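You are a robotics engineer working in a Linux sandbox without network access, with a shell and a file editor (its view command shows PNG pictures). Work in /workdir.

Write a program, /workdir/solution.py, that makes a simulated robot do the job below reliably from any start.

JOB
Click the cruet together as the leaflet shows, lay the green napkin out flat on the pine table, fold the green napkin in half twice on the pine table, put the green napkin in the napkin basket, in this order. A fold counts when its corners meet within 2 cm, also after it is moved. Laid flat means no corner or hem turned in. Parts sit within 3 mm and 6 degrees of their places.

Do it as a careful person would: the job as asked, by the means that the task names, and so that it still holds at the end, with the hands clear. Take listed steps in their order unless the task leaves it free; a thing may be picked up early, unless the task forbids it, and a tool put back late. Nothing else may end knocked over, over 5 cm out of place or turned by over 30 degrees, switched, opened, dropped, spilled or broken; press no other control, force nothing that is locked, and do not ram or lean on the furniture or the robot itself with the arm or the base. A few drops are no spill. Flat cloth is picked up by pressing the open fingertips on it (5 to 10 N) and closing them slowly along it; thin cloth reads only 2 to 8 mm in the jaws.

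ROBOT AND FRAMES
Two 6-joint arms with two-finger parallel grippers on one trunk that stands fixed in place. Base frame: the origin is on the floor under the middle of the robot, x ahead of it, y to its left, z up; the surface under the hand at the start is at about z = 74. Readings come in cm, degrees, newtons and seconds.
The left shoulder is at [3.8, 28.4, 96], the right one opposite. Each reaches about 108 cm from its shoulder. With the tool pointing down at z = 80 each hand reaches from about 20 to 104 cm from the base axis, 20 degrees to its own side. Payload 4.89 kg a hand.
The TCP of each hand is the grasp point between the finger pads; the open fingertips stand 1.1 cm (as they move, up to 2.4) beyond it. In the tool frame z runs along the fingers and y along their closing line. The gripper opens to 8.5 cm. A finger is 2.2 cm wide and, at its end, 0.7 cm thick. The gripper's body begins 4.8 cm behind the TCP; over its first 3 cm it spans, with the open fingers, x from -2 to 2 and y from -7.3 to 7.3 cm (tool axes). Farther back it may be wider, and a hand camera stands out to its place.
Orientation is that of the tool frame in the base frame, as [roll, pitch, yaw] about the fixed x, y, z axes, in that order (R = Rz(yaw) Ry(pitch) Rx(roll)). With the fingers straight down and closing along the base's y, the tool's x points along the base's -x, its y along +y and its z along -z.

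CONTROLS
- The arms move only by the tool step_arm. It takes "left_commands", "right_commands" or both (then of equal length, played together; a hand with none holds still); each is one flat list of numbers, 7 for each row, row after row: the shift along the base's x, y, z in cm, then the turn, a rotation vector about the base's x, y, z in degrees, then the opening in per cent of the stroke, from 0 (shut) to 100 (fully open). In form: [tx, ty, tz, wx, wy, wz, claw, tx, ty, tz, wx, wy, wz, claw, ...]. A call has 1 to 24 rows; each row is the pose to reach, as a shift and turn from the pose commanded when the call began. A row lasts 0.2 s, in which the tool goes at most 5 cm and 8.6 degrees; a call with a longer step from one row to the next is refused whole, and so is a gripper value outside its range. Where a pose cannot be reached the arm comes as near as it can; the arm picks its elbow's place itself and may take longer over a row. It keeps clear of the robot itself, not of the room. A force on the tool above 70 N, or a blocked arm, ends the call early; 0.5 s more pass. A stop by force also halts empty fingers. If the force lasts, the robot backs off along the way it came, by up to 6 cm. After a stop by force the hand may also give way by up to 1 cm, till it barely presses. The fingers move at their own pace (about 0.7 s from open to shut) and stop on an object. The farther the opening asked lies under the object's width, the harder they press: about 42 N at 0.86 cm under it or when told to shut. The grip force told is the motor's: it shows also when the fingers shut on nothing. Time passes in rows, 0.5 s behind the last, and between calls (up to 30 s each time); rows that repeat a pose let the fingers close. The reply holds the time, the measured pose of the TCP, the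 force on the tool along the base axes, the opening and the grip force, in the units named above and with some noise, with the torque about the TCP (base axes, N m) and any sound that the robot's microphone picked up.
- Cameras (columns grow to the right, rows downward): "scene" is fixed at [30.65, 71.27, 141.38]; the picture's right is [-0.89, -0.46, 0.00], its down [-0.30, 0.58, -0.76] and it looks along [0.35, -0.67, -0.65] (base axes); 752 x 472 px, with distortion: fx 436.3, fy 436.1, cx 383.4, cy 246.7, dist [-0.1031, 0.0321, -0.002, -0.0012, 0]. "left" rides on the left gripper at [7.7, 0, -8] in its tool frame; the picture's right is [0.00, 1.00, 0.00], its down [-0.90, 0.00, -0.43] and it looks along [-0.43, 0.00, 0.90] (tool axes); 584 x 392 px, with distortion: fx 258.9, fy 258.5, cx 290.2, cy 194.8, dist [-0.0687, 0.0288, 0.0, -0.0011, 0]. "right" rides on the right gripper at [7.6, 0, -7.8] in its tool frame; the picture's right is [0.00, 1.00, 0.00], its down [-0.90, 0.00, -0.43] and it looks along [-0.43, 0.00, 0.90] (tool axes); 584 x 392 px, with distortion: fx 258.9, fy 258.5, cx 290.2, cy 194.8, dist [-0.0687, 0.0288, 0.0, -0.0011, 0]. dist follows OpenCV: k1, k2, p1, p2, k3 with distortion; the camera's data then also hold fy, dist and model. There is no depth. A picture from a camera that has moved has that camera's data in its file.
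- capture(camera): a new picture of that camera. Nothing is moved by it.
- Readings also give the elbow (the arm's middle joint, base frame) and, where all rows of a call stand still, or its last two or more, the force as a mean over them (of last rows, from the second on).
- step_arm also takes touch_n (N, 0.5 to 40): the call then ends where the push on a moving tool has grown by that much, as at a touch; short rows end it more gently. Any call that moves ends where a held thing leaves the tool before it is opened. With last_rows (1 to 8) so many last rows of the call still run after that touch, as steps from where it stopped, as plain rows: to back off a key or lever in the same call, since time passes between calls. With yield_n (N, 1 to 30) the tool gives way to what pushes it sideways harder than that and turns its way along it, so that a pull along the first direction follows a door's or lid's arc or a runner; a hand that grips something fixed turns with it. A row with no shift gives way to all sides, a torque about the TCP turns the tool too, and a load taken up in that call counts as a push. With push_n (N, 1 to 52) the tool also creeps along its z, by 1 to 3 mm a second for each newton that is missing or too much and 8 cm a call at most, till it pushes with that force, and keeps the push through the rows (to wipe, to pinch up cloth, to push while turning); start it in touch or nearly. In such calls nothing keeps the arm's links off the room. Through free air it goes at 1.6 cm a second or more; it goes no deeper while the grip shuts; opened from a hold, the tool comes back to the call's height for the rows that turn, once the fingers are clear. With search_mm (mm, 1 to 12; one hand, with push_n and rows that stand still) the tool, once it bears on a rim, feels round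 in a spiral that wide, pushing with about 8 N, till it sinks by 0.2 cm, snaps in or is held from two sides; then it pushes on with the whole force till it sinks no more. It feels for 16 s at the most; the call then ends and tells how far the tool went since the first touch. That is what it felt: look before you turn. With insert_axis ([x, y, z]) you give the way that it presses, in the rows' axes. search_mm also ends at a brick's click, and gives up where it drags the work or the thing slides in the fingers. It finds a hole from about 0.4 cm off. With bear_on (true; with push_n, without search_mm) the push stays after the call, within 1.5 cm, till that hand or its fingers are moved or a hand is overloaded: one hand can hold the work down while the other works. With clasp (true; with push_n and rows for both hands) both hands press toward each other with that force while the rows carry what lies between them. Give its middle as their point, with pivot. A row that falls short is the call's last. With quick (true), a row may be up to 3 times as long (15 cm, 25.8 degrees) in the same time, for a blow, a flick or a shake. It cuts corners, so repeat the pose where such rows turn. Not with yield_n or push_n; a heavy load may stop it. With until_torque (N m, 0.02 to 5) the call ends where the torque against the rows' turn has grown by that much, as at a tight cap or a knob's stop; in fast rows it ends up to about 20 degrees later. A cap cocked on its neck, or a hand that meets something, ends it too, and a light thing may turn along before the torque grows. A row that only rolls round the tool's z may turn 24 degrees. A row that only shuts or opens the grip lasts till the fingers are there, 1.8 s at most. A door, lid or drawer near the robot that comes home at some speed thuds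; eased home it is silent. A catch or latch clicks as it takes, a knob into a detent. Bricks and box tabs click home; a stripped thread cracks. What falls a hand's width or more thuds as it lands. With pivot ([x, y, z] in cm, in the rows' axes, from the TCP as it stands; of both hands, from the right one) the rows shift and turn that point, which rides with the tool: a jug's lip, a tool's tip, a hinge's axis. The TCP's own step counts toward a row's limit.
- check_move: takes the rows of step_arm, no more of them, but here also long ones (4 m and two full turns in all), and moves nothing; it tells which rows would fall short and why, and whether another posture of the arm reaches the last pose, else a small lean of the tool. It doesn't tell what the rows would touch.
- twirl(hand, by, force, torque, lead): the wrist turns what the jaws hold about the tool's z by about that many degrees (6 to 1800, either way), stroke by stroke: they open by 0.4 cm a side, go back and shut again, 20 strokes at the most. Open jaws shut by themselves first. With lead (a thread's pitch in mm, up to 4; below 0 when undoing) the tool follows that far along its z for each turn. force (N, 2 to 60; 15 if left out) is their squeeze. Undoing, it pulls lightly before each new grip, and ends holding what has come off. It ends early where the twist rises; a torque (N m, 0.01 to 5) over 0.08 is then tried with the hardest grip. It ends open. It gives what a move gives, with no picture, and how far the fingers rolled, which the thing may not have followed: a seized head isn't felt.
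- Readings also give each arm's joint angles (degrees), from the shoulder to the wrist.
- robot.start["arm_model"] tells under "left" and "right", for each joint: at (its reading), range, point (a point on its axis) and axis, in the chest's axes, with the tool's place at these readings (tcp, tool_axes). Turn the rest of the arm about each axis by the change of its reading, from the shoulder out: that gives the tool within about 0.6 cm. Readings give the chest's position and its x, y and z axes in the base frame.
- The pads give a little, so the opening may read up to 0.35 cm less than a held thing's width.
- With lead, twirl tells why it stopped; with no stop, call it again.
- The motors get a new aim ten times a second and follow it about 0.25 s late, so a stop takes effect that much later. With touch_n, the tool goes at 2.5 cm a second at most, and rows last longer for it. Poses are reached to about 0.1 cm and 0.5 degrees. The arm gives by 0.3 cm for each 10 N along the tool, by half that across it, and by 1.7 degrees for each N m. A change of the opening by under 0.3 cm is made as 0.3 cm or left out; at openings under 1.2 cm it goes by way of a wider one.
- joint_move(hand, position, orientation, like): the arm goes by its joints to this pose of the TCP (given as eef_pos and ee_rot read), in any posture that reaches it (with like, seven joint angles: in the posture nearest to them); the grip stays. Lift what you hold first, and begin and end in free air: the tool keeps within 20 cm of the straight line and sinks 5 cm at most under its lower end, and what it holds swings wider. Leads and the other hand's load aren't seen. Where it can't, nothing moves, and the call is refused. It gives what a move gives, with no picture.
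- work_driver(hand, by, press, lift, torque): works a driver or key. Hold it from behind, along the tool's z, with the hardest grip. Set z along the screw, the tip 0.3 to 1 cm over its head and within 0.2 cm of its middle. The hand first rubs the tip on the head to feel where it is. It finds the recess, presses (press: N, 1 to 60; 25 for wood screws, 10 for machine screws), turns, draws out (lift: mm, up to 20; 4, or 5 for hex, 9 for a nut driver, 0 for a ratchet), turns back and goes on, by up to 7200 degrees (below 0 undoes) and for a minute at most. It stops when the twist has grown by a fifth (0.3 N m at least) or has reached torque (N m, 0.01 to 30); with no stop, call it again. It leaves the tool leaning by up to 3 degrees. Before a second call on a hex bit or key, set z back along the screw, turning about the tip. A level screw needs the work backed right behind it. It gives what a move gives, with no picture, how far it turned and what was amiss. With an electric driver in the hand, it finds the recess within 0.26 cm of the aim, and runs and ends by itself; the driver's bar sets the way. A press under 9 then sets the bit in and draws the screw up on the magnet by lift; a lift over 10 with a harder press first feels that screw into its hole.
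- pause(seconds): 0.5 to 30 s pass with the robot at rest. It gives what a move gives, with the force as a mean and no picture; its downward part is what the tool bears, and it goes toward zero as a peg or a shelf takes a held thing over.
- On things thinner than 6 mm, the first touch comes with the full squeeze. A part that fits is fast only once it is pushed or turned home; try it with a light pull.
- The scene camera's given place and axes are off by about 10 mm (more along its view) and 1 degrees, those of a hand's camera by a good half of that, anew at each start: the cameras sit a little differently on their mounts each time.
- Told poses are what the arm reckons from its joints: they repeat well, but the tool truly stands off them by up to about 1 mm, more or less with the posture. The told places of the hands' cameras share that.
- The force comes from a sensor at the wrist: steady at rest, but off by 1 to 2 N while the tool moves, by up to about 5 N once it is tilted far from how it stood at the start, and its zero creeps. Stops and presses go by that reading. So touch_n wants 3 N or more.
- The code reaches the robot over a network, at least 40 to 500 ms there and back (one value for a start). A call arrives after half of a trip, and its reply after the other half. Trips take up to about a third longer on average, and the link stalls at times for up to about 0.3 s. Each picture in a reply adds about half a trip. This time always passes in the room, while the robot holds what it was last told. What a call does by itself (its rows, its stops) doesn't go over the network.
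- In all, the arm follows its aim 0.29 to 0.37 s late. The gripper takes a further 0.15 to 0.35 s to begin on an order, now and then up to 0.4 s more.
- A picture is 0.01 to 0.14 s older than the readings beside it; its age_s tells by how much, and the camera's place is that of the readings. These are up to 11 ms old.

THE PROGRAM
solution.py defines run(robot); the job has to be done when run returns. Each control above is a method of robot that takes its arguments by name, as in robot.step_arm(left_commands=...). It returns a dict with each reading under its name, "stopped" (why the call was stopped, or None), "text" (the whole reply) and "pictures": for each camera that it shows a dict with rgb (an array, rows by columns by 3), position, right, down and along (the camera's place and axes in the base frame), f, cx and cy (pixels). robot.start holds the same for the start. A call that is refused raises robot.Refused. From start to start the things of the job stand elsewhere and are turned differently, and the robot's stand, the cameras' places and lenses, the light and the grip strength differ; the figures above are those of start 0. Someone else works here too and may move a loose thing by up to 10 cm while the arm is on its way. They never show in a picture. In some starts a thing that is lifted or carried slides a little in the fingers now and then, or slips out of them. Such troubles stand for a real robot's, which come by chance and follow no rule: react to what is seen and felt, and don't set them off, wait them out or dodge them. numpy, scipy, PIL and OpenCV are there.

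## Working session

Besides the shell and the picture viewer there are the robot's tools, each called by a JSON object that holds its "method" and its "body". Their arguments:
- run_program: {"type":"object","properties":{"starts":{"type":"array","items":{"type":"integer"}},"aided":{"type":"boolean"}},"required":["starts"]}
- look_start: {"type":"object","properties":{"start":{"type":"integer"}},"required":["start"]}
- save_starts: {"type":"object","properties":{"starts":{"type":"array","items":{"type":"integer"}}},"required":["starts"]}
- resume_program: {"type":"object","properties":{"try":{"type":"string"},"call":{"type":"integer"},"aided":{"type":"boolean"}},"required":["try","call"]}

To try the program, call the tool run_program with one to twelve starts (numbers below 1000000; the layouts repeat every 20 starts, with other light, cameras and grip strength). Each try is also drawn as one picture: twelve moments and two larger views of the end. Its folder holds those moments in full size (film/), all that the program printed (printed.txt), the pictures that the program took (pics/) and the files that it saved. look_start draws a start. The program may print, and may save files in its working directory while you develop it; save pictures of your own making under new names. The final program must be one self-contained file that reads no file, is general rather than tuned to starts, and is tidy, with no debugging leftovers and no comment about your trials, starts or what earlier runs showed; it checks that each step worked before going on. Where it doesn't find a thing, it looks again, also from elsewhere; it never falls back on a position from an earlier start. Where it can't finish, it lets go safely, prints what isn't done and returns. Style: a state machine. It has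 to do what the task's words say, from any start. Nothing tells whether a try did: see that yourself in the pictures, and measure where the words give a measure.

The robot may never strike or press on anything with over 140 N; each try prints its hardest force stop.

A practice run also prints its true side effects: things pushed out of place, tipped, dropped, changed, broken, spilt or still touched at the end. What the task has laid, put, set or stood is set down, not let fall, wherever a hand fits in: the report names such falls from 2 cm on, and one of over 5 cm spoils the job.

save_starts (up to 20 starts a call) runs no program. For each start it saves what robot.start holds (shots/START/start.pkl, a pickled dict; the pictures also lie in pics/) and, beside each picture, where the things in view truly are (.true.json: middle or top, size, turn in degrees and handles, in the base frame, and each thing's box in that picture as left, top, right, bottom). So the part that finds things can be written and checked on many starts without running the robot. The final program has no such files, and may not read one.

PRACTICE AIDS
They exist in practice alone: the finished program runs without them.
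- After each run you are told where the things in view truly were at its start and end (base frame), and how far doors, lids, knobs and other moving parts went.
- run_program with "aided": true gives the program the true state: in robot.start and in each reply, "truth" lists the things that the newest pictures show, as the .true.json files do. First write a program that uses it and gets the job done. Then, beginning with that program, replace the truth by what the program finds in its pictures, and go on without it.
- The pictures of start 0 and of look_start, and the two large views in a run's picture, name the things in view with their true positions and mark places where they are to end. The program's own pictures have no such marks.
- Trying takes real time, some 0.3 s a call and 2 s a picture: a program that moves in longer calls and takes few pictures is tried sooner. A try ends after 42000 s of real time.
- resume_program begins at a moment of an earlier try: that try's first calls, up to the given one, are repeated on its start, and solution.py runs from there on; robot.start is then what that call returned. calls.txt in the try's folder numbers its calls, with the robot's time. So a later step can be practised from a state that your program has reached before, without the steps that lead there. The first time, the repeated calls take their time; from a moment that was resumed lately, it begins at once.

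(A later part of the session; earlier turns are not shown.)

```bash
cd /workdir && cat src/60_cloth.py src/70_napkin.py
```

```text
# ---------------------------------------------------------------- hands on cloth

# still: the way from the point to the finger that stays where it is while the other one closes, or zero.
Pinch = namedtuple('Pinch', 'point yaw span still', defaults=(4.6, np.zeros(2)))
AHEAD = np.array([1.0, 0.0])
LEFT = np.array([0.0, 1.0])
TILT = 35  # of the fingers at the table's edge


def tips_offset(rot, opening):
    """From the TCP to the middle of the fingertips, at the height of their lowest edge."""
    return tip(opening) * rot[:, 2] - 1.1 * abs(rot[2, 0]) * UP


def reaching(hand, point, yaw, lean=(0.0, 0.0), opening=None, level=False):
    """The pose with the fingertips at a point, leaning away from the shoulder as far as the arm needs.
    With level, it leans for that only so that both fingertips stay equally high."""
    outward = unit(point[:2] - [6.0, 42.0 * SIDE[hand]])
    if level:
        outward = heading(yaw) * np.sign(heading(yaw) @ outward)
    for extra in range(0, 41, 2):
        rot = down(yaw, lean=lean + extra * outward)
        pose = Pose(point - tips_offset(rot, opening or 0.0), rot, opening)
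        if reach_margin(hand, pose.pos, rot) > 1.5:
            break
    return pose


def lean_apart(hand, line, yaw):
    """Hands that are close together lean apart, and to their own sides where one stands behind the other."""
    needed = 12.8 + 0.8 * abs(across(heading(yaw)) @ unit(line))
    behind = np.clip((abs(unit(line)[0]) - 0.8) / 0.15, 0, 1) * np.clip((27 - norm(line)) / 4, 0, 1)
    return -SIDE[hand] * (np.array([0, 12 * behind]) + 4.5 * max(needed - norm(line), 0) * unit(line))


def pinch_poses(pinches, height, span=None, shift=0.0, tilt=0.0):
    """The poses with the fingertips at that height; tilt is a lean along the closing line."""
    line = sum(SIDE[h] * p.point for h, p in pinches.items()) * (len(pinches) == 2)
    leans = {h: heading(p.yaw) * (heading(p.yaw) @ lean_apart(h, line, p.yaw)) + tilt for h, p in pinches.items()}
    return {h: reaching(h, at(p.point + shift, height), p.yaw, leans[h], p.span if span is None else span, level=True)
            for h, p in pinches.items()}


def approach_poses(pinches):
    middle = np.mean([p.point for p in pinches.values()], 0)
    apart = {h: p._replace(point=p.point + 7 * unit(p.point - middle)) for h, p in pinches.items()}
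    return {h: within_reach(h, pose) for h, pose in pinch_poses(apart, TABLE + 12).items()}


def through(*stages):
    """Paths for the hands from stages that give a pose for each."""
    return {h: [stage[h] for stage in stages] for h in stages[0]}


class Hands:
    """Pinches cloth with one hand or both, and carries it by the line between them."""

    def __init__(self, rig):
        self.rig = rig
        self.pinches = {}

    def holding(self, least=0.025):
        return [h for h in HANDS if least < self.rig.width(h) < 1.9 and self.rig.grip(h) > 3.5]

    def tips(self, hand):
        pos, rot, opening = self.rig.aim[hand]
        return pos + tips_offset(rot, opening)

    def come_over(self, pinches, height=TABLE + 5):
        """Bring the fingertips over their points, the hands closing in from both sides. Returns whether they got there."""
        rig = self.rig
        rig.park(*(h for h in HANDS if h not in pinches))
        return not (rig.travel(approach_poses(pinches), above=TABLE + 14, hold=0)
                    or rig.move(through(pinch_poses(pinches, height)), speed=14, hold=1))

    def take(self, pinches, force=7, floor=TABLE, aim_anew=None):
        """Press the open fingertips on the cloth and close them along it. Returns whether all hands hold it.
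        A hand that has missed tries again with a wider span, where aim_anew tells it to."""
        rig, self.pinches, todo = self.rig, dict(pinches), list(pinches)
        for _ in range(3):
            poses = pinch_poses(self.pinches, floor + 0.8)
            rig.move({h: [poses[h]] for h in todo}, speed=2.5, touch_n=8)
            if max(self.tips(h)[2] for h in todo) > floor + 2.6:
                break
            rig.move({h: [Pose()] for h in todo}, hold=2, push_n=force)
            rig.move({h: [Pose(rig.aim[h].pos + at(p.still * (p.span - 0.55) / 2, 0), None, 0.55)]
                      for h, p in self.pinches.items() if h in todo}, jaw_speed=3.0, push_n=force)
            log('STAGE1', {h: (rig.width(h), rig.grip(h)) for h in todo})  # DEV
            self.clamp(todo, 0.8)
            todo = [h for h in todo if h not in self.holding(0.11)]
            if not todo:
                self.find_line()
                return True
            wider = {h: p._replace(point=p.point + 0.55 * p.still, span=min(p.span + 1.1, 7.5))
                     for h, p in self.pinches.items() if h in todo}
            raised = pinch_poses({**self.pinches, **wider}, floor + (9 if aim_anew else 3))
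            rig.move({h: [Pose(opening=p.span), raised[h]] for h, p in wider.items()}, speed=6, hold=2)
            wider = aim_anew(wider) if aim_anew else wider
            if not wider:
                break
            self.pinches.update(wider)
        self.let_go(list(pinches))
        return False

    def clamp(self, hands, lift):
        """Shut the nearly closed fingers and ease off the table. Where the grip stays weak, close anew:
        only a first touch on something thin comes with the full squeeze."""
        rig = self.rig
        rig.move({h: [Pose(opening=0.0)] for h in hands})
        rig.move({h: [Pose(rig.pos(h) + lift * UP)] for h in hands}, speed=5, hold=2)
        weak = [h for h in hands if rig.width(h) > 0.1 and rig.grip(h) < 7]
        for opening in (1.4, 0.55, 0.0) if weak else ():
            rig.shift(weak, 0.05 * UP, opening, hold=3)
        log('PINCH', {h: rig.width(h) for h in hands}, [rig.grip(h) for h in hands], 'REGRIP' * len(weak))  # DEV

    def take_overhang(self, pinches, overhang, thickness):
        """Take all layers by their faces where they stand out over the table's edge: the lower finger comes
        up under them and the upper one closes on it. Returns whether both hands hold cloth."""
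        def stage(ahead, height, span=WIDE):
            middle = np.array([ahead, TABLE + height]) + span / 2 * heading(TILT)
            return pinch_poses(pinches, middle[1], span, middle[0] * AHEAD, TILT * AHEAD)

        rig, level, under = self.rig, 0.2 + thickness / 2, min(-0.3, 1.7 - overhang)
        if (rig.travel(stage(-4.8, 5), above=TABLE + 14, hold=0)
                or rig.move(through(stage(-4.8, -2.8), stage(under, -2.8)), speed=9)):
            rig.move(through(stage(-4.8, 5)), speed=9)
            return False
        report(self, 'under')  # DEV
        rig.move(through(stage(under, -1.6), stage(-0.4, level)), speed=4)
        report(self, 'raised')  # DEV
        rig.move(through(stage(-0.4, level, 0.55)), jaw_speed=5.0, hold=2)
        self.clamp(HANDS, 0.5)
        if len(self.holding(0.05)) < 2:
            self.let_go(HANDS, 3.0, -2 * AHEAD)
            return False
        self.find_line()
        return True

    def set_hem_down(self, onward, flap, floor):
        """Let go of a held hem and stroke the flap that stands up from it down with the closed fingertips."""
        rig = self.rig
        pinches = {h: Pinch(self.centre + SIDE[h] * self.half * heading(self.angle), self.angle + self.turns[h], 0.0) for h in HANDS}

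        def stages(*places):
            return through(*(pinch_poses(pinches, floor + height, shift=ahead * onward) for ahead, height in places))

        self.let_go(HANDS, 2.0, onward)
        report(self, 'released')  # DEV
        rig.move(stages((flap - 1.2, 5), (flap - 1.2, 2.8), (flap - 0.3, 1.2)), speed=9)
        rig.move(stages((flap - 0.3, 0.5)), speed=2.5, hold=2)
        rig.move(stages((flap - 0.3, 7)), speed=12)

    def press(self, pinches, floor):
        """Press four layers flat with the closed fingertips."""
        if self.come_over(pinches, floor + 3):
            self.rig.move(through(pinch_poses(pinches, floor + 0.45)), speed=2.5, hold=2, touch_n=12)
            report(self, 'pressing')  # DEV
            self.rise(HANDS)

    def push(self, pinches, steps):
        """Set the closed fingertips on the table and slide each along it by its step."""
        ends = {h: p._replace(point=p.point + steps[h]) for h, p in pinches.items()}
        if self.come_over(pinches, TABLE + 1.2):
            self.rig.move(through(*(pinch_poses(places, TABLE - 0.05) for places in (pinches, ends))), speed=3, hold=1)
            report(self, 'pushed')  # DEV
            self.rise(HANDS, -0.5 * unit(steps['left']))

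    def find_line(self):
        self.hands = self.holding()
        ends = np.array([self.tips(h) for h in self.hands])
        line = (ends[0] - ends[-1])[:2]
        self.centre, self.height, self.half = ends.mean(0)[:2], ends[0, 2] - TABLE, norm(line) / 2
        self.angle = wrap(bearing(line) - 90) + 90 if self.half else yaw_of(self.rig.aim[self.hands[0]].rot)
        self.turns = {h: wrap(yaw_of(self.rig.aim[h].rot) - self.angle + 90) - 90 for h in self.hands}

    def lead(self, stations, lean=(0.0, 0.0), **options):
        """Move the held line through stations: its middle, its height over the table and its bearing.
        Returns whether it got there with the cloth still in all hands."""
        paths = {h: [] for h in self.hands}
        for centre, height, angle in stations:
            count = 1 + int(abs(angle - self.angle) / 15)
            for share in np.arange(1, count + 1) / count:
                middle, level, turn = (old + share * (np.asarray(new) - old) for old, new in
                                       ((self.centre, centre), (self.height, height), (self.angle, angle)))
                arm = self.half * heading(turn)
                for h in self.hands:
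                    paths[h].append(reaching(h, at(middle + SIDE[h] * arm, TABLE + level), turn + self.turns[h],
                                             lean + lean_apart(h, 2 * arm, turn + self.turns[h])))
            self.centre, self.height, self.angle = np.asarray(centre, float), height, angle
        reason = self.rig.move(paths, **options)
        return self.holding() == self.hands and (not reason or 'touch_n' in options)

    def stretch(self, length):
        """Turn the fingers to close along the held line, and draw it just taut."""
        rig, here = self.rig, [(self.centre, self.height, self.angle)]
        self.turns = dict.fromkeys(HANDS, -90.0)
        if not self.lead(here, hold=2):
            return False
        self.half = max(length / 2, self.half)
        held = self.lead(here, speed=1.5, touch_n=2.5)
        pull = (rig.force('right') - rig.force('left'))[:2] @ heading(self.angle) / 2
        self.half = norm(self.tips('left') - self.tips('right')) / 2 - 0.1 - 0.05 * max(pull, 0)
        log('STRETCH', 2 * self.half, pull)  # DEV
        return held

    def unpinch(self):
        """Set the fingertips down, open them outward along the line and sweep what was pinched up flat."""
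        rig = self.rig
        outward = {h: at(SIDE[h] * heading(self.angle), 0) for h in HANDS}
        rig.move({h: [Pose(rig.aim[h].pos + (TABLE + 0.45 - self.tips(h)[2]) * UP)] for h in HANDS}, speed=6)
        rig.move({h: [Pose()] for h in HANDS}, hold=2, push_n=6)
        spans = {h: min(self.pinches[h].span + 1.0, 7.0) for h in HANDS}
        rig.move({h: [Pose(rig.aim[h].pos + outward[h] * span / 2, None, span)] for h, span in spans.items()},
                 jaw_speed=3.0, hold=1, push_n=6)
        rig.move({h: [reaching(h, at(self.tips(h), TABLE + 0.5), yaw_of(rig.aim[h].rot), opening=span, level=True)]
                  for h, span in spans.items()}, speed=5)
        rig.move({h: [Pose(rig.aim[h].pos + (span + 0.5) * outward[h])] for h, span in spans.items()}, speed=2.5, touch_n=14)
        self.rise(HANDS)

    def let_go(self, hands, opening=2.0, onward=(0.0, 0.0)):
        self.rig.move({h: [Pose(opening=max(opening, self.rig.aim[h].opening))] for h in hands}, hold=2)
        self.rise(hands, onward)

    def rise(self, hands, onward=(0.0, 0.0)):
        rig = self.rig
        rig.move({h: [Pose(rig.pos(h) + at(onward, 1.0)), within_reach(h, rig.aim[h]._replace(pos=rig.pos(h) + at(onward, 8)))]
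                  for h in hands}, speed=10)


# ---------------------------------------------------------------- spreading and folding the napkin

OVERHANG = 1.7
BASKET_FLOOR = TABLE + 0.5
FLAP = 3.2  # how far beyond the fingertips a held hem comes to lie


class Napkin:
    """Works on the napkin in the lane between the basket and the tray."""

    def __init__(self, rig, edge, basket, tray):
        self.rig, self.hands = rig, Hands(rig)
        self.edge, self.basket, self.tray = edge, basket, tray
        self.chance = np.random.default_rng(0)
        self.play, self.slipped, self.shunned = np.zeros(2), False, []
        NAP[:] = [self]  # DEV

    def lane(self, depth):
        """The middle of the lane, so far from the table's edge."""
        left = min(post[0][1] for post in self.basket.posts())
        right = max(post[0][1] for post in self.tray.posts())
        return np.array([self.edge + depth, max((left + right) / 2, left - 22)])

    def room(self, pose, opening):
        return clearance(pose.pos, yaw_of(pose.rot), opening, self.basket.posts() + self.tray.posts())

    def see(self, target=None, z=TABLE + 0.2, beyond=0.0):
        """Look at the napkin with both hands, from further places where a part of it is hidden."""
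        rig, views = self.rig, []
        target = self.lane(23) if target is None else target
        for shift, spread, distance in ((7, 12, 46), (-2, 20, 46), (12, 9, 48)):
            poses = {h: within_reach(h, camera_pose(at(target + [shift, spread * SIDE[h]], TABLE), distance, 0, 3))
                     ._replace(opening=WIDE) for h in HANDS}
            if rig.travel(poses):
                rig.separate()
                rig.travel(poses)
            views += [rig.look(h) for h in HANDS]
            patch = green_patch(views, Sheet(target, 50, 0.4), self.edge)
            if len(patch):
                self.outline = Outline(views, patch.mean(0), self.edge, z, beyond)
                if self.outline.whole:
                    self.basket, self.tray = (find_box(views, box, self.edge, box.centre, 12) or box
                                              for box in (self.basket, self.tray))
                    report(self)  # DEV
                    return self.outline
        raise Trouble('the napkin is not to be found')

    def see_folded(self):
        return self.see(self.track(15), TABLE + 0.4, 5.0)

    def in_lane(self):
        points = self.outline.points
        return self.basket.gap(points).min() > -0.5 and self.tray.gap(points).min() > -0.5

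    # -- laying flat

    def hem_grips(self, flaws):
        """Pinches at both ends of the longest stretch of hem in view, at true corners if there are any and away
        from the flaws, and whether the napkin is to be laid away from the robot (1) or toward it (-1)."""
< truncated lines 291-295 >
...s in (outline.hemlike * step, corner))
        liking = self.chance.uniform(0, 2, count)
        for flaw in flaws:
            liking -= 8 * (np.linalg.norm(outline.points - flaw, axis=1) < 8)
        choices = []
        for i, j in product(ends, ends):
            last = i + (j - i) % count
            chord, arc = norm(outline.points[i] - outline.points[j]), (last - i) * step
            if chord > 17 and arc < 36:
                score = 0.5 * (hem[last] - hem[i]) + 0.5 * chord - 1.5 * max(arc - SIZE, 0) + liking[i] + liking[j]
                score -= max(arc - 24, 0) * (1 - min(corner[i], corner[j]))
                score += 8 * (corner[i] + corner[j]) - 12 * (bends[last - 14] - bends[i + 14])
                choices += [(score + 1.5 * sense, sense, i, j) for sense in (1, -1)]
        for score, sense, i, j in sorted(choices, reverse=True)[:600]:
            # The cloth has to trail on the side of the pinches on which it lies, or its hem doubles back.
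            pinches = self.hem_pinches([outline.grip_at(j, -1), outline.grip_at(i, 1)][::sense])
            if pinches and self.worth_trying(pinches):
                log('GRIPS', score, corner[i], corner[j], [(p.point - self.lane(0)).round(1).tolist() + [round(p.yaw)] for p in pinches.values()])  # DEV
                return pinches, sense
        return None

    def hem_pinches(self, grips):
        """The pinches for the left and right hand's grips (place and way along the hem), or None if they don't fit."""
        line = grips[0][0] - grips[1][0]
        turn = wrap(bearing(line) - 90)
        twists = [wrap(bearing(-SIDE[h] * way) - bearing(line)) for h, (_, way) in zip(HANDS, grips)]
        if abs(turn) > 105 or norm(line) < 13.4 or max(np.abs(twists)) > 70:
            return None
        pinches = {h: Pinch(np.maximum(point, [self.edge + 1.4 + 2 * abs(way[0]), -np.inf]), turn + twist,
                            still=way * np.clip((norm(line) - 14.5) / 4, 0, 1))
                   for h, (point, way), twist in zip(HANDS, grips, twists)}
        poses = pinch_poses(pinches, TABLE).values()
        fits = all(self.room(pose, pose.opening) > 0.3 and -pose.rot[2, 2] > np.cos(np.radians(25)) for pose in poses)
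        return pinches if fits and hand_gap(*poses) > 0.3 else None

    def worth_trying(self, pinches):
        """Whether the arms get there, and no such pinches have been tried since the napkin last moved."""
        points = np.array([p.point for p in pinches.values()])
        if any(np.abs(points - tried).max() < 3 for tried in self.shunned):
            return False
        self.shunned.append(points)
        return not self.rig.arms_clash(approach_poses(pinches), pinch_poses(pinches, TABLE))

    def stations(self, *places):
        """Stations for the held line across the lane, given by their distance from the table's edge and their height."""
        return [(self.lane(depth), height, 90) for depth, height in places]

    def lay_out(self, pinches, sense):
        """Hang the napkin from its hem and draw it over the table's edge or along the table, which smooths it."""
        hands = self.hands
        if not (hands.come_over(pinches) and hands.take(pinches)):
            return
        self.shunned = []
        if sense > 0:
            hang, draw = ((-3, 33), (-3, 15)), ((22, 15), (29, 4), (35, 1))
        else:
            hang, draw = ((41, 33), (42, 30)), ((40, 25), (27, 11), (14, 3), (3.5, 1))
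        rise = [(hands.centre, 4, hands.angle), ((hands.centre + self.lane(18)) / 2, 24, hands.angle), (self.lane(18), 33, 90)]
        if (hands.lead(rise, speed=18) and hands.stretch(SIZE - 3)
                and hands.lead(self.stations(*hang), speed=16, hold=2) and hands.lead(self.stations(*draw), speed=12)):
            report(self, 'held')  # DEV
            hands.unpinch()
        else:
            self.trail()

    def trail(self):
        """Lay down in the lane whatever the hands still hold."""
        rig, hands = self.rig, self.hands
        held, self.slipped, self.shunned = hands.holding(), True, []
        log('TRAIL', held)  # DEV
        free = [h for h in hands.hands if h not in held]
        if free:
            rig.move({h: [Pose(rig.pos(h) + [0, 5 * SIDE[h], 5], None, 3.0)] for h in free})
            rig.park(*free)
        if held:
            hands.find_line()
            angle = 90 if hands.half else hands.angle
            hands.lead([(hands.centre, max(hands.height, 30), hands.angle), (self.lane(11), 32, angle)], speed=18)
            if hands.holding():
                hands.lead([(self.lane(12), 24, angle), (self.lane(30), 3, angle), (self.lane(35), 1, angle)], speed=14)
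            hands.let_go(held, 3.0)

    def shake_out(self, corner):
        """Lift the napkin by its top layer near a corner so that its folds fall open, and lay it in the lane."""
        outline = self.outline
        places = outline.sheet.xy[::6, ::6][outline.depth[::6, ::6] > min(3, 0.7 * outline.depth.max())]
        places = places[(np.abs(self.basket.gap(places)) > 5) & (np.abs(self.tray.gap(places)) > 3.5)
                        & (places[:, 0] > self.edge + 2)]
        if not len(places):
            raise Trouble('the napkin lies where no hand can pinch it')
        point = places[cKDTree(places).query(outline.corners()[corner])[1]]
        floor = TABLE + 0.5 * (self.basket.gap(point) < 0 or self.tray.gap(point) < 0)
        pinches = {'left' if point[1] > 0 else 'right': Pinch(point, 0.0)}
        if self.hands.come_over(pinches, floor + 5) and self.hands.take(pinches, 6, floor):
            self.trail()

    # -- folding

    def centred(self, pinches, line):
        """The pinches, each set on the napkin's middle line by its own hand's camera; None if the napkin has gone from there."""
        way, along, better = across(line), np.arange(-20, 20, 0.05), {}
        for h, p in pinches.items():
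            outline = Outline([self.rig.look(h)], p.point, self.edge)
            starts = p.point - SIDE[h] * np.arange(0.5, 3.6, 0.25)[:, None] * line
            covered = outline.sheet.read(outline.mask, starts[:, None] + along[:, None] * way) > 0.5
            near, far = np.median(along[covered.argmax(1)]), np.median(along[::-1][covered[:, ::-1].argmax(1)])
            log('SIGHT', h, near, far, far - near, (near + far) / 2, p.point + (near + far) / 2 * way - self.lane(0))  # DEV
            if not FLAT - 2.5 < far - near < FLAT + 0.9 or abs(near + far) > 6:
                return None
            better[h] = p._replace(point=p.point + (near + far) / 2 * way)
        return better

    def track(self, depth):
        """Where in the lane both hands can work at the table's edge: as nearly straight ahead as the basket allows."""
        return np.array([self.edge + depth, min(self.lane(0)[1] + 11.5, -1.0)])

    def fold_once(self):
        """Lift the napkin by its middle line and lay the hanging halves down together, the crease to the left."""
        hands, corners = self.hands, self.outline.fit()
        middles = sorted((self.outline.nearest((corners[k] + corners[k - 1]) / 2) for k in range(4)), key=lambda p: -p[1])
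        ends = middles[0], middles[-1]
        line = unit(ends[0] - ends[1])
        pinches = {h: Pinch(end - 1.5 * SIDE[h] * line, bearing(line) - 180, 5.2) for h, end in zip(HANDS, ends)}
        pinches = hands.come_over(pinches, TABLE + 9) and self.centred(pinches, line)
        if not (pinches and hands.take(pinches, aim_anew=lambda missed: self.centred(missed, line))):
            return
        report(self, 'gathered')  # DEV

        # Drawing the crease low over the table evens out the two layers; then one end goes out over the edge.
        stations = [(self.track(FLAT / 2 + inside) + aside * LEFT, height, 180) for inside, aside, height in
                    ((1, -18, 17), (1, -18, 14), (1, -4, 1.8), (1, -1, 0.5), (1, 1.5, 0.5), (-OVERHANG, 5, 0.6))]
        if not (hands.lead([(hands.centre, 17, hands.angle), stations[0]], speed=12, hold=2)
                and hands.lead(stations[1:3], -15 * LEFT, speed=10) and hands.lead(stations[3:], -15 * LEFT, speed=5)):
            return self.trail()
        self.slipped = False
        report(self, 'laid')  # DEV
        hands.let_go(HANDS, onward=1.5 * LEFT)
        report(self, 'released')  # DEV

    def end_pinches(self, right, left, shift=0.0):
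        """Pinches that close along the lane, just inside the corners of one end of the folded napkin."""
        return {h: Pinch(corner + 1.4 * unit(other - corner) + shift * AHEAD, -90.0 * SIDE[h], 0.0)
                for h, corner, other in zip(HANDS, (left, right), (right, left))}

    def overhang(self):
        """How far the folded napkin stands out over the table's edge where the left and the right hand take it."""
        right, _, _, left = self.outline.fit()
        x, y = self.outline.points.T
        near = x < min(right[0], left[0]) + 6
        return self.edge - np.array([np.median(x[near][np.argsort(np.abs(y[near] - place))[:9]])
                                     for place in (left[1] - 2.2, right[1] + 2.2)])

    def press_crease(self, far, floor):
        """Pressing the second crease flat evens out the two halves. It lies at the napkin's far or near side."""
        corners = self.outline.fit()
        right, left = corners[[1, 2] if far else [0, 3]]
        self.hands.press(self.end_pinches(right, left, -0.8 if far else 0.8), floor)

    def push_to_edge(self):
        """Push the twice folded napkin out over the table's edge; what a push falls short is added to the next."""
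        _, right, left, _ = self.outline.fit()
        steps = OVERHANG + 0.3 - self.overhang() + self.play
        self.hands.push(self.end_pinches(right, left, 2.2), {h: -step * AHEAD for h, step in zip(HANDS, steps)})
        self.see_folded()
        self.play += np.clip(OVERHANG + 0.3 - self.overhang(), -0.6, 0.6)

    def take_end(self, thickness):
        right, _, _, left = self.outline.fit()
        pinches = self.end_pinches(np.array([self.edge, right[1]]), np.array([self.edge, left[1]]))
        return self.hands.take_overhang(pinches, self.overhang().max(), thickness)

    def on_track(self, *places):
        return [(self.track(depth), height, 90) for depth, height in places]

    def lying_end(self):
        """The middle of the strip's end that lies on the table while the other one is held up."""
        points = Outline([self.rig.look(h) for h in HANDS], self.track(8), self.edge, TABLE + 0.3, 3.0).points
        end = points[points[:, 0] < points[:, 0].min() + 5]
        middle = (end[:, 1].min() + end[:, 1].max()) / 2
        return np.array([np.median(end[np.abs(end[:, 1] - middle) < 5, 0]), middle - 0.3])

    def fold_again(self):
        if self.take_end(0.4):
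            report(self, 'gathered')  # DEV
            self.hands.lead(self.on_track((3, 8)), speed=18)
            self.double_over()

    def double_over(self):
        """Hang the strip from its held end, draw it back on to the table and swing that end over on to the other one."""
        hands, drawn, radius = self.hands, FLAT - 3.8, FLAT / 2 - 2.9
        rise = [(drawn + 0.5 - radius, 0.8) + radius * heading(angle) for angle in (30, 60, 90)]
        if not (hands.lead(self.on_track((8, 24), (3, 31), (-3, 31), (-3, 16)), speed=18, hold=1)
                and hands.lead(self.on_track((15, 14), (drawn - 4, 5), (drawn, 3), *rise), speed=12, hold=1)):
            return self.trail()
        report(self, 'top')  # DEV

        # Where the strip lies askew, it is held askew: the hands have to turn twice as far.
        end = self.lying_end()
        way = unit(self.track(drawn) - end)
        log('END', end - self.lane(0), bearing(way))  # DEV
        fall = [(end + (FLAT / 2 - (FLAT / 2 - FLAP) * np.sin(np.radians(angle))) * way,
                 max(0.8 + radius * np.cos(np.radians(angle)), 1.6), 90 + bearing(way) * (1 + angle / 90))
                for angle in (15, 40, 65, 90)]
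        if not hands.lead(fall, -TILT * across(heading(fall[-1][2])), speed=8):
            return self.trail()
        report(self, 'laid')  # DEV
        hands.set_hem_down(-way, 1.4, TABLE)
        self.play = np.array([2.0, 1.4])

    def lies_at_edge(self):
        """Whether a part of the napkin has stayed on the table below the raised hands."""
        sheet = Sheet(self.track(4), 3.0, 0.2)
        tone = mean_tone([self.rig.look(h) for h in HANDS], sheet.points(TABLE + 0.3))
        log('LEFT BEHIND', is_green(tone).mean())  # DEV
        return is_green(tone).mean() > 0.15

    def stow(self):
        """Take the folded napkin by its hems and draw it over the rim into the basket. Returns whether it was laid there."""
        hands = self.hands
        if not self.take_end(0.8):
            return False
        report(self, 'gathered')  # DEV
        if not hands.lead(self.on_track((2, 6), (7, 11), (12.5, 13)), speed=12, hold=1):
            return self.trail()
        report(self, 'top')  # DEV
        if self.lies_at_edge():
            return self.double_over()
        if not hands.lead(self.on_track((12, 20)) + self.basket_stations((-7, 22)), speed=14, hold=1):
            return self.trail()
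        report(self, 'over')  # DEV
        views = [self.rig.look(h) for h in HANDS]
        self.basket = find_box(views, self.basket, self.edge, self.basket.centre, 12) or self.basket
        onward = heading(wrap(self.basket.yaw, 90))
        if not (hands.lead(self.basket_stations((-13, 20), (-13, 14.5)), speed=14, hold=1)
                and hands.lead(self.basket_stations((-9, 10), (-4, 6.5), (1, 4.5), (4, 2.1)), -15 * onward, speed=8)):
            return self.trail()
        report(self, 'laid')  # DEV
        hands.set_hem_down(onward, 2.0, BASKET_FLOOR)
        return True

    def lies_in_basket(self):
        outline = self.see(self.basket.centre + [4, -4], BASKET_FLOOR + 0.5)
        return self.basket.gap(outline.points).max() < 0

    def basket_stations(self, *places):
        """Stations for the held line across the basket, given by their distance beyond its middle and their height."""
        yaw = wrap(self.basket.yaw, 90)
        return [(self.basket.centre + depth * heading(yaw), height, yaw + 90) for depth, height in places]


def report(n, tag=None):  # DEV
    if tag and TRUTH: n.rig.note(n.rig.robot.capture(camera='scene')); log('   pic', n.rig.robot._n, 'scene')  # DEV
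    if tag in VAR.get('shots', ()): [n.rig.look(h) for h in HANDS]  # DEV
    t = TRUTH.get('green napkin')  # DEV
    if t:  # DEV
        c = np.array(t['own_corners']); d = sorted(round(norm(p - q), 1) for p, q in combinations(c, 2))  # DEV
        log('NAP', tag or 'seen', (c - at(NAP[0].lane(0), TABLE)).round(1), 'top', round(t.get('top_z', 0) - 74, 1), 'open', t.get('lies_open'), 'd', d, 'lane', NAP[0].lane(0))  # DEV
    return True  # DEV
NAP = []  # DEV
VAR = dict(shots=())  # DEV
```

```bash
cd /workdir && cat src/50_cloth_vision.py src/90_main.py
```

```text
# ---------------------------------------------------------------- seeing the napkin

SIZE = 30.0
FLAT = 29.3  # the napkin's side as it lies


def is_green(tone, sigma=1.0):
    return blur(tone[..., 1] - np.maximum(tone[..., 0], tone[..., 2] - 0.48), sigma) > 0.31


def disc(radius):
    return cv2.getStructuringElement(cv2.MORPH_ELLIPSE, (2 * int(round(radius)) + 1,) * 2)


def morph(mask, operation, radius):
    return cv2.morphologyEx(mask.astype(np.uint8), operation, disc(radius)) > 0


def largest(mask):
    labels, count = ndimage.label(mask)
    return labels == 1 + np.argmax(np.bincount(labels.ravel())[1:]) if count else mask > 0


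def green_patch(views, sheet, edge):
    """The places on the table that the napkin roughly covers."""
    green = is_green(mean_tone(views, sheet.points(TABLE + 0.5)), 0.6)
    return sheet.xy[largest(morph(green & in_reach(sheet.xy, edge, 48), cv2.MORPH_CLOSE, 1.5 / sheet.step))]


def local_mean(image, weights, sigma, spare=1e-9):
    small = lambda layer: cv2.resize(np.float32(layer), None, fx=0.25, fy=0.25, interpolation=cv2.INTER_AREA)
    mean = blur(small(image * weights), sigma / 4) / (blur(small(weights), sigma / 4) + spare)
    return cv2.resize(mean, image.shape[::-1])


class Outline:
    """The napkin's outline on a level, as points at even steps, anticlockwise.
    It is followed over the table's edge for as far as `beyond`."""

    STEP = 0.25

    def __init__(self, views, centre, edge, z=TABLE + 0.2, beyond=0.0):
        self.views = views
        self.sheet = sheet = Sheet(centre, 30, 0.125)
        cells = 1 / sheet.step
        samples = [view.sample(sheet.points(z)) for view in views]
        checks = [morph(seen & is_green(tone), cv2.MORPH_CLOSE, 1.5 * cells) for tone, seen in samples]
        green = largest(np.any(checks, axis=0) & in_reach(sheet.xy, edge, 48))
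        on_table = sheet.xy[..., 0] > edge
        near = ndimage.binary_fill_holes(morph(green, cv2.MORPH_DILATE, 1.3 * cells)) & on_table
        core = morph(near, cv2.MORPH_ERODE, 2.3 * cells)
        near |= ~on_table & (sheet.xy[..., 0] > edge - beyond) & near[np.argmax(on_table[:, 0]) + int(cells)]
        cloth, known, weave = near.copy(), ~near, 0j * near
        for (tone, seen), checked in zip(samples, checks):
            if not (seen & core).any():
                continue
            # Glare pales the wood as much as the white checks are, so a place is judged against the table round it.
            cool = blur(tone[..., 1:].mean(-1) - tone[..., 0], 1.0)
            wood, woven = local_mean(cool, seen & on_table & ~near, cells, 0.002), local_mean(cool, seen & core, 2 * cells)
            pale = cool - wood > np.maximum(0.38 * (woven - wood), 0.27 * woven)
            pale &= morph(checked | ~seen, cv2.MORPH_DILATE, 1.3 * cells)
            lit = blur(tone[..., 1], 1.0) > np.median(tone[seen & core, 1]) - 0.7
            cloth &= ~seen | ((pale | checked) & (on_table | lit))
            known |= seen
            bend = blur(tone[..., 0], 0.5 * cells)
            for _ in range(2):
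                bend = np.gradient(bend, axis=0) + 1j * np.gradient(bend, axis=1)
            weave += morph(seen, cv2.MORPH_ERODE, cells) * bend ** 2 / (np.abs(bend) + 1e-6)
        cloth = morph(morph(cloth & known, cv2.MORPH_OPEN, 0.15 * cells), cv2.MORPH_CLOSE, 0.9 * cells)
        self.mask = ndimage.binary_fill_holes(largest(cloth))
        self.area = self.mask.sum() * sheet.step ** 2
        self.whole = self.area > 40 and not (morph(self.mask, cv2.MORPH_DILATE, 2) & ~known).any()
        if self.area > 40:
            self._trace(weave * morph(self.mask, cv2.MORPH_ERODE, 0.8 * cells))

    def _trace(self, weave):
        sheet = self.sheet
        self.depth = ndimage.distance_transform_edt(self.mask) * sheet.step
        rim = cv2.findContours(self.mask.astype(np.uint8), cv2.RETR_EXTERNAL, cv2.CHAIN_APPROX_NONE)[0][0]
        rim = ndimage.gaussian_filter1d(sheet.place(rim[:, 0, ::-1]) @ [1, 1j], 1.5, mode='wrap')
        way = np.r_[0, np.cumsum(np.abs(np.roll(rim, -1) - rim))]
        rim = np.interp(np.arange(0, way[-1], self.STEP), way, np.r_[rim, rim[0]])
        self.points = np.column_stack([rim.real, rim.imag])

        def ahead(length):
            return np.roll(rim, -int(length / self.STEP))

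        self.turn = np.angle((ahead(2.5) - ahead(0.5)) / (ahead(-0.5) - ahead(-2.5)), deg=True)
        tangent = np.exp(1j * np.angle(ahead(1.25) - ahead(-1.25)))
        inside = rim + 1.5j * tangent
        parts = [sheet.read(blur(part, 1.1 / sheet.step), np.column_stack([inside.real, inside.imag]))
                 for part in (weave.real, weave.imag, np.abs(weave))]
        self.hemlike = np.clip(((parts[0] + 1j * parts[1]) / tangent ** 4).real / (0.7 * parts[2] + 1e-6), -1, 1)

    def fit(self):
        """The corners of a rectangle laid on the outline, anticlockwise from the near right one."""
        rim = self.points @ [1, 1j]
        chords = np.roll(rim, -16) - rim
        axis = np.exp(0.25j * np.angle((chords ** 4).sum()))
        local, along = rim / axis, chords / axis
        sides = [np.median((local / out).real[(along / out).imag > 0.7 * np.abs(along)]) for out in (1, 1j, -1, -1j)]
        middle = (sides[0] - sides[2] + 1j * (sides[1] - sides[3])) / 2
        self.extent = np.array([sides[0] + sides[2], sides[1] + sides[3]])
        length, width = self.extent
        corners = axis * (middle + np.array([-1 - 1j, 1 - 1j, 1 + 1j, -1 + 1j]).view(float).reshape(4, 2) @ [length / 2, 0.5j * width])
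        return np.column_stack([corners.real, corners.imag])

    def corners(self):
        """The points that stand out farthest toward the rectangle's corners."""
        ideal = self.fit()
        outward = [unit(ideal[k] - ideal[k - 1]) + unit(ideal[k] - ideal[k - 3]) for k in range(4)]
        return self.points[np.argmax(self.points @ np.transpose(outward), axis=0)]

    def nearest(self, point):
        return self.points[np.argmin(np.linalg.norm(self.points - point, axis=1))]

    def cornerness(self):
        """At the outline's sharp bends, how much they look like the napkin's own corners; elsewhere 0."""
        legs = ndimage.uniform_filter1d(self.hemlike, 10, mode='wrap')
        woven = np.minimum(np.roll(legs, 10), np.roll(legs, -10)).clip(0, 1)
        turn = ndimage.gaussian_filter1d(self.turn, 2, mode='wrap')
        peaks = turn == ndimage.maximum_filter1d(turn, 17, mode='wrap')
        return peaks * ((turn - 35) / 40).clip(0, 1) * (0.3 + 0.7 * woven)

    def grip_at(self, index, sense):
        """Where to pinch next to a point of the outline, and the way from there along the hem."""
        start, first, last = (self.points[(index + sense * steps) % len(self.points)] for steps in (0, 4, 24))
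        way = unit(last - first)
        inward = sense * across(way)
        for along, inside in sorted(product((3.3, 3.9, 4.5, 5.1), (1.2, 1.7, 2.2, 2.8)), key=sum):
            point = start + along * way + ((first - start) @ inward + inside) * inward
            if self.sheet.read(self.depth, np.array([point - 2.3 * way, point + 2.3 * way])).min() > 0.6:
                break
        return point, way

    def agreement(self, point, radius, z):
        """How alike two pictures show the cloth round a point, if it lies at that height."""
        sheet = Sheet(point, radius, 0.1)
        (first, seen), (second, also_seen) = (view.sample(sheet.points(z)) for view in self.views[-2:])
        patch = seen & also_seen & (np.linalg.norm(sheet.xy - point, axis=-1) < radius)
        return np.corrcoef(blur(first[..., 0], 2)[patch], blur(second[..., 0], 2)[patch])[0, 1] if patch.sum() > 100 else 1.0

    def level(self):
        """The height at which the cloth lies in the middle of the outline."""
        return max(TABLE + np.arange(-0.3, 3.6, 0.1), key=lambda z: self.agreement(self.fit().mean(0), 4.5, z))

    def faults(self):
        """For each corner of the fitted rectangle: by how much it is blunt, and how far the side before it strays."""
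        ideal, blunt, astray = self.fit(), [], []
        for k in range(4):
            side = ideal[k - 1] - ideal[k]
            along, inward = ((self.points - ideal[k]) @ np.array([unit(side), unit(ideal[k - 3] - ideal[k])]).T).T
            legs = [np.median(np.r_[b[(np.abs(a - 5) < 2) & (np.abs(b) < 3)], 0]) for a, b in ((along, inward), (inward, along))]
            blunt.append(((along + inward).min() - sum(legs)) / np.sqrt(2))
            astray.append(np.abs(inward[(along > 2) & (along < norm(side) - 2) & (inward < 6)]).max(initial=0))
        return np.array(blunt), np.array(astray)

    def flaws(self):
        """For a napkin that is nearly flat, the places where a corner or hem is turned in or curled up; otherwise None."""
        points = self.corners()
        sides = np.linalg.norm(points - np.roll(points, 1, axis=0), axis=1)
        log('FLAT?', round(self.area / 900, 3), self.extent, 'sides', sides)  # DEV
        if self.area < 0.927 * SIZE ** 2 or self.extent.min() < SIZE - 1.7 or sides.min() < SIZE - 7:
            return None
        (blunt, astray), level = self.faults(), self.level()
        lying = np.array([self.agreement(point + 1.3 * unit(points.mean(0) - point), 1.3, level + 0.05) for point in points])
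        log('LYING', lying, level, 'blunt', blunt, 'astray', astray)  # DEV
        middles = (points + np.roll(points, 1, axis=0)) / 2
        return [*points[(blunt > 0.95) | (lying < 0.8)], *middles[(astray > 0.85) | (sides < SIZE - 2.9)]]

    def is_folded(self, length, floor=TABLE):
        """Whether it lies low on that floor as a neat rectangle of that length and half the napkin's width."""
        (blunt, astray), level = self.faults(), self.level() - floor
        misfit = self.extent - [length, FLAT / 2]
        log('FOLDED?', self.extent, 'blunt', blunt, 'astray', astray, 'level', level)  # DEV
        return np.abs(misfit).max() < 0.8 and blunt.max() < 0.95 and astray.max() < 0.65 and level < 0.95


# ---------------------------------------------------------------- the job

class Job:
    """The state machine: each state does one step, checks it and returns the next state."""

    def __init__(self, robot):
        self.rig = Rig(robot)
        self.done, self.handlings, self.snapped = 0, 0, False
        self.tries = Counter()

    def attempt(self, what, limit):
        self.tries[what] += 1
        if self.tries[what] > limit:
            raise Trouble(f'{what} failed {limit} times')

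    def survey(self):
        self.attempt('finding the things', 4)
        rig, turn = self.rig, self.tries['finding the things'] - 1
        ahead, spread = ((60, 26), (54, 20), (66, 32), (50, 34))[turn]
        rig.travel({h: within_reach(h, camera_pose([ahead, spread * SIDE[h] - 12, TABLE], 46, 0, 25.5 - 5 * turn))
                    ._replace(opening=WIDE) for h in HANDS})
        self.views = {}
        for hand in HANDS:
            rig.wood[hand] = np.zeros(3)
            view = rig.look(hand)
            rig.wood[hand] = wood_tone(view)
            view.tone -= np.float32(rig.wood[hand])
            self.views[hand] = [view]
        views, sheet = [views[0] for views in self.views.values()], Sheet((65, -10), 60, 0.4)
        edge = find_table_edge(views)
        self.patch = [] if edge is None else green_patch(views, sheet, edge + 1)
        return self.calibrate if len(self.patch) * sheet.step ** 2 > 40 else self.survey

    def calibrate(self):
        rig, target = self.rig, at(self.patch.mean(0), TABLE + 1)
        for hand, other in (HANDS, HANDS[::-1]):
            if rig.mount[hand].any():
                self.views[hand][0].remount(rig.mount[hand])
                continue
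            rig.park(other)
            for yaw, pitch, distance, aside in ((0, 25, 30, 16), (60, 25, 28, -10), (60, -5, 28, 0),
                                                (0, 25, 28, -16), (-60, 25, 28, 10), (-60, -5, 28, 0)):
                self.views[hand].append(rig.view(hand, target + aside * down(yaw)[:, 1], distance, yaw, pitch))
            mount = find_mount(self.views[hand])
            if mount is None:
                return self.survey
            rig.mount[hand] = mount
        __import__('pickle').dump((rig.mount, rig.wood), open('cal.pkl', 'wb'))  # DEV
        return self.find_things

    def find_things(self):
        views = [views[0] for views in self.views.values()]
        self.edge = find_table_edge(views)
        if self.edge is None:
            return self.survey
        middle = (self.edge + 25, -10)
        self.basket, tray = (find_box(views, box, self.edge, middle, 55) for box in (BASKET, TRAY))
        stand = find_disc(views, self.edge, middle, 55)
        if self.basket is None or tray is None or stand is None:
            return self.survey
        self.rig.park('left')
        self.cruet = Cruet(self.rig, self.edge, tray, stand)
        self.cruet.see_parts()
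        return self.make_room

    def make_room(self):
        """The stand is set up beside the tray, so that the napkin can be spread without touching it."""
        if self.cruet.stand_is_aside():
            if SKIP: return self.begin_napkin  # DEV
            return self.fetch_part
        self.attempt('moving the stand', 6)
        self.cruet.carry_stand(self.patch)
        return self.make_room

    def fetch_part(self):
        cruet = self.cruet
        self.part = part = PARTS[len(cruet.seated)]
        self.attempt(f'seating the {part.name}', 6)
        if part not in cruet.places:
            cruet.see_parts(wide=self.tries[f'seating the {part.name}'] > 2)
        if part not in cruet.places:
            return self.check_part
        if cruet.pick(part):
            return self.seat_part
        del cruet.places[part]
        return self.fetch_part

    def seat_part(self):
        cruet, part = self.cruet, self.part
        if not cruet.bring(part):
            cruet.let_go(part)
            return self.fetch_part
        self.snapped, place = cruet.seat(part)
        if part.snaps and not self.snapped:
            self.snapped = cruet.press(part, place)
        return self.check_part

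    def check_part(self):
        cruet, part = self.cruet, self.part
        if not cruet.sits(part):
            return self.fetch_part
        if part.snaps and not self.snapped:
            self.attempt(f'pressing the {part.name} home', 2)
            self.snapped = cruet.press(part, cruet.sockets[part.socket])
            return self.check_part
        cruet.seated.append(part)
        self.snapped = False
        if len(cruet.seated) < len(PARTS):
            return self.fetch_part
        return self.begin_napkin

    def begin_napkin(self):
        self.done = 1
        self.napkin = Napkin(self.rig, self.edge, self.basket, self.cruet.tray)
        self.areas = []
        self.napkin.see()
        return self.check_flat

    def check_flat(self):
        napkin = self.napkin
        self.flaws = napkin.outline.flaws() if napkin.in_lane() else None
        flat = self.flaws is not None and not self.flaws
        self.done = 2 if flat else 1
        return self.fold_once if flat else self.lay_out

    def lay_out(self):
        self.attempt('laying the napkin flat', 36)
        napkin = self.napkin
        self.areas.append(napkin.outline.area / SIZE ** 2)
        stuck = len(self.areas) > 3 and max(self.areas[-3:]) < min(0.65, max(self.areas[:-3]) + 0.03)
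        grips = napkin.hem_grips(self.flaws or ()) if napkin.in_lane() and not stuck else None
        if grips is None:
            return self.shake_out
        napkin.lay_out(*grips)
        napkin.see()
        return self.check_flat

    def shake_out(self):
        self.attempt('shaking the napkin out', 12)
        self.napkin.shake_out(0 if self.done > 2 else self.tries['shaking the napkin out'] % 4)
        self.done, self.areas = 1, []
        self.napkin.see()
        return self.check_flat

    def fold_once(self):
        self.attempt('folding the napkin', 8)
        self.napkin.fold_once()
        outline = self.napkin.see_folded()
        if outline.area > 0.6 * SIZE ** 2:
            self.napkin.see()
            return self.check_flat
        self.done, self.handlings = 3, 0
        return self.check_overhang

    def check_overhang(self):
        """All layers of the folded napkin can be taken only where they stand out over the table's edge."""
        napkin = self.napkin
        overhang = napkin.overhang()
        log('OVERHANG', overhang)  # DEV
        self.handlings += 1
        folded = napkin.outline.is_folded(FLAT if self.done == 3 else FLAT / 2)
        if napkin.slipped or not folded or overhang.max() > 3.5 or self.handlings > 8:
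            return self.shake_out
        if self.done == 3:
            return self.fold_again if overhang.min() > 1.0 else self.shake_out
        return self.stow if overhang.min() > 1.6 else self.push_to_edge

    def push_to_edge(self):
        self.attempt('pushing the napkin to the edge', 16)
        self.napkin.push_to_edge()
        return self.check_overhang

    def fold_again(self):
        self.attempt('folding the napkin again', 8)
        self.napkin.fold_again()
        if self.napkin.see_folded().area > 0.33 * SIZE ** 2:
            return self.check_overhang
        self.done = 4
        return self.press_crease

    def press_crease(self):
        self.napkin.press_crease(True, TABLE)
        self.napkin.see_folded()
        return self.check_overhang

    def stow(self):
        self.attempt('putting the napkin in the basket', 6)
        napkin = self.napkin
        if not napkin.stow():
            napkin.see_folded()
            return self.check_overhang
        if napkin.lies_in_basket():
            napkin.press_crease(False, BASKET_FLOOR)
        return self.check_basket

    def check_basket(self):
        if not (self.napkin.lies_in_basket() and self.napkin.outline.is_folded(FLAT / 2, BASKET_FLOOR)):
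            return self.shake_out
        self.done = 5
        return None


STEPS = ('click the cruet together', 'lay the napkin flat', 'fold it once', 'fold it again', 'put it in the basket')


SKIP, CAP = 0, 1000  # DEV
def run(robot):
    job = Job(robot)
    state = job.survey
    try:
        while state:
            log('STATE', state.__name__, job.rig.reply['time'], robot._n)  # DEV
            if job.rig.reply['time'] > CAP and job.done < 2: break  # DEV
            state = state()
    except Exception as trouble:
        log(__import__('traceback').format_exc())  # DEV
        print('Stopped:', trouble)
        job.rig.set_down()
    job.rig.park(*HANDS)
    left = STEPS[job.done:]
    print('Not done: ' + '; '.join(left) if left else 'All done.')
```

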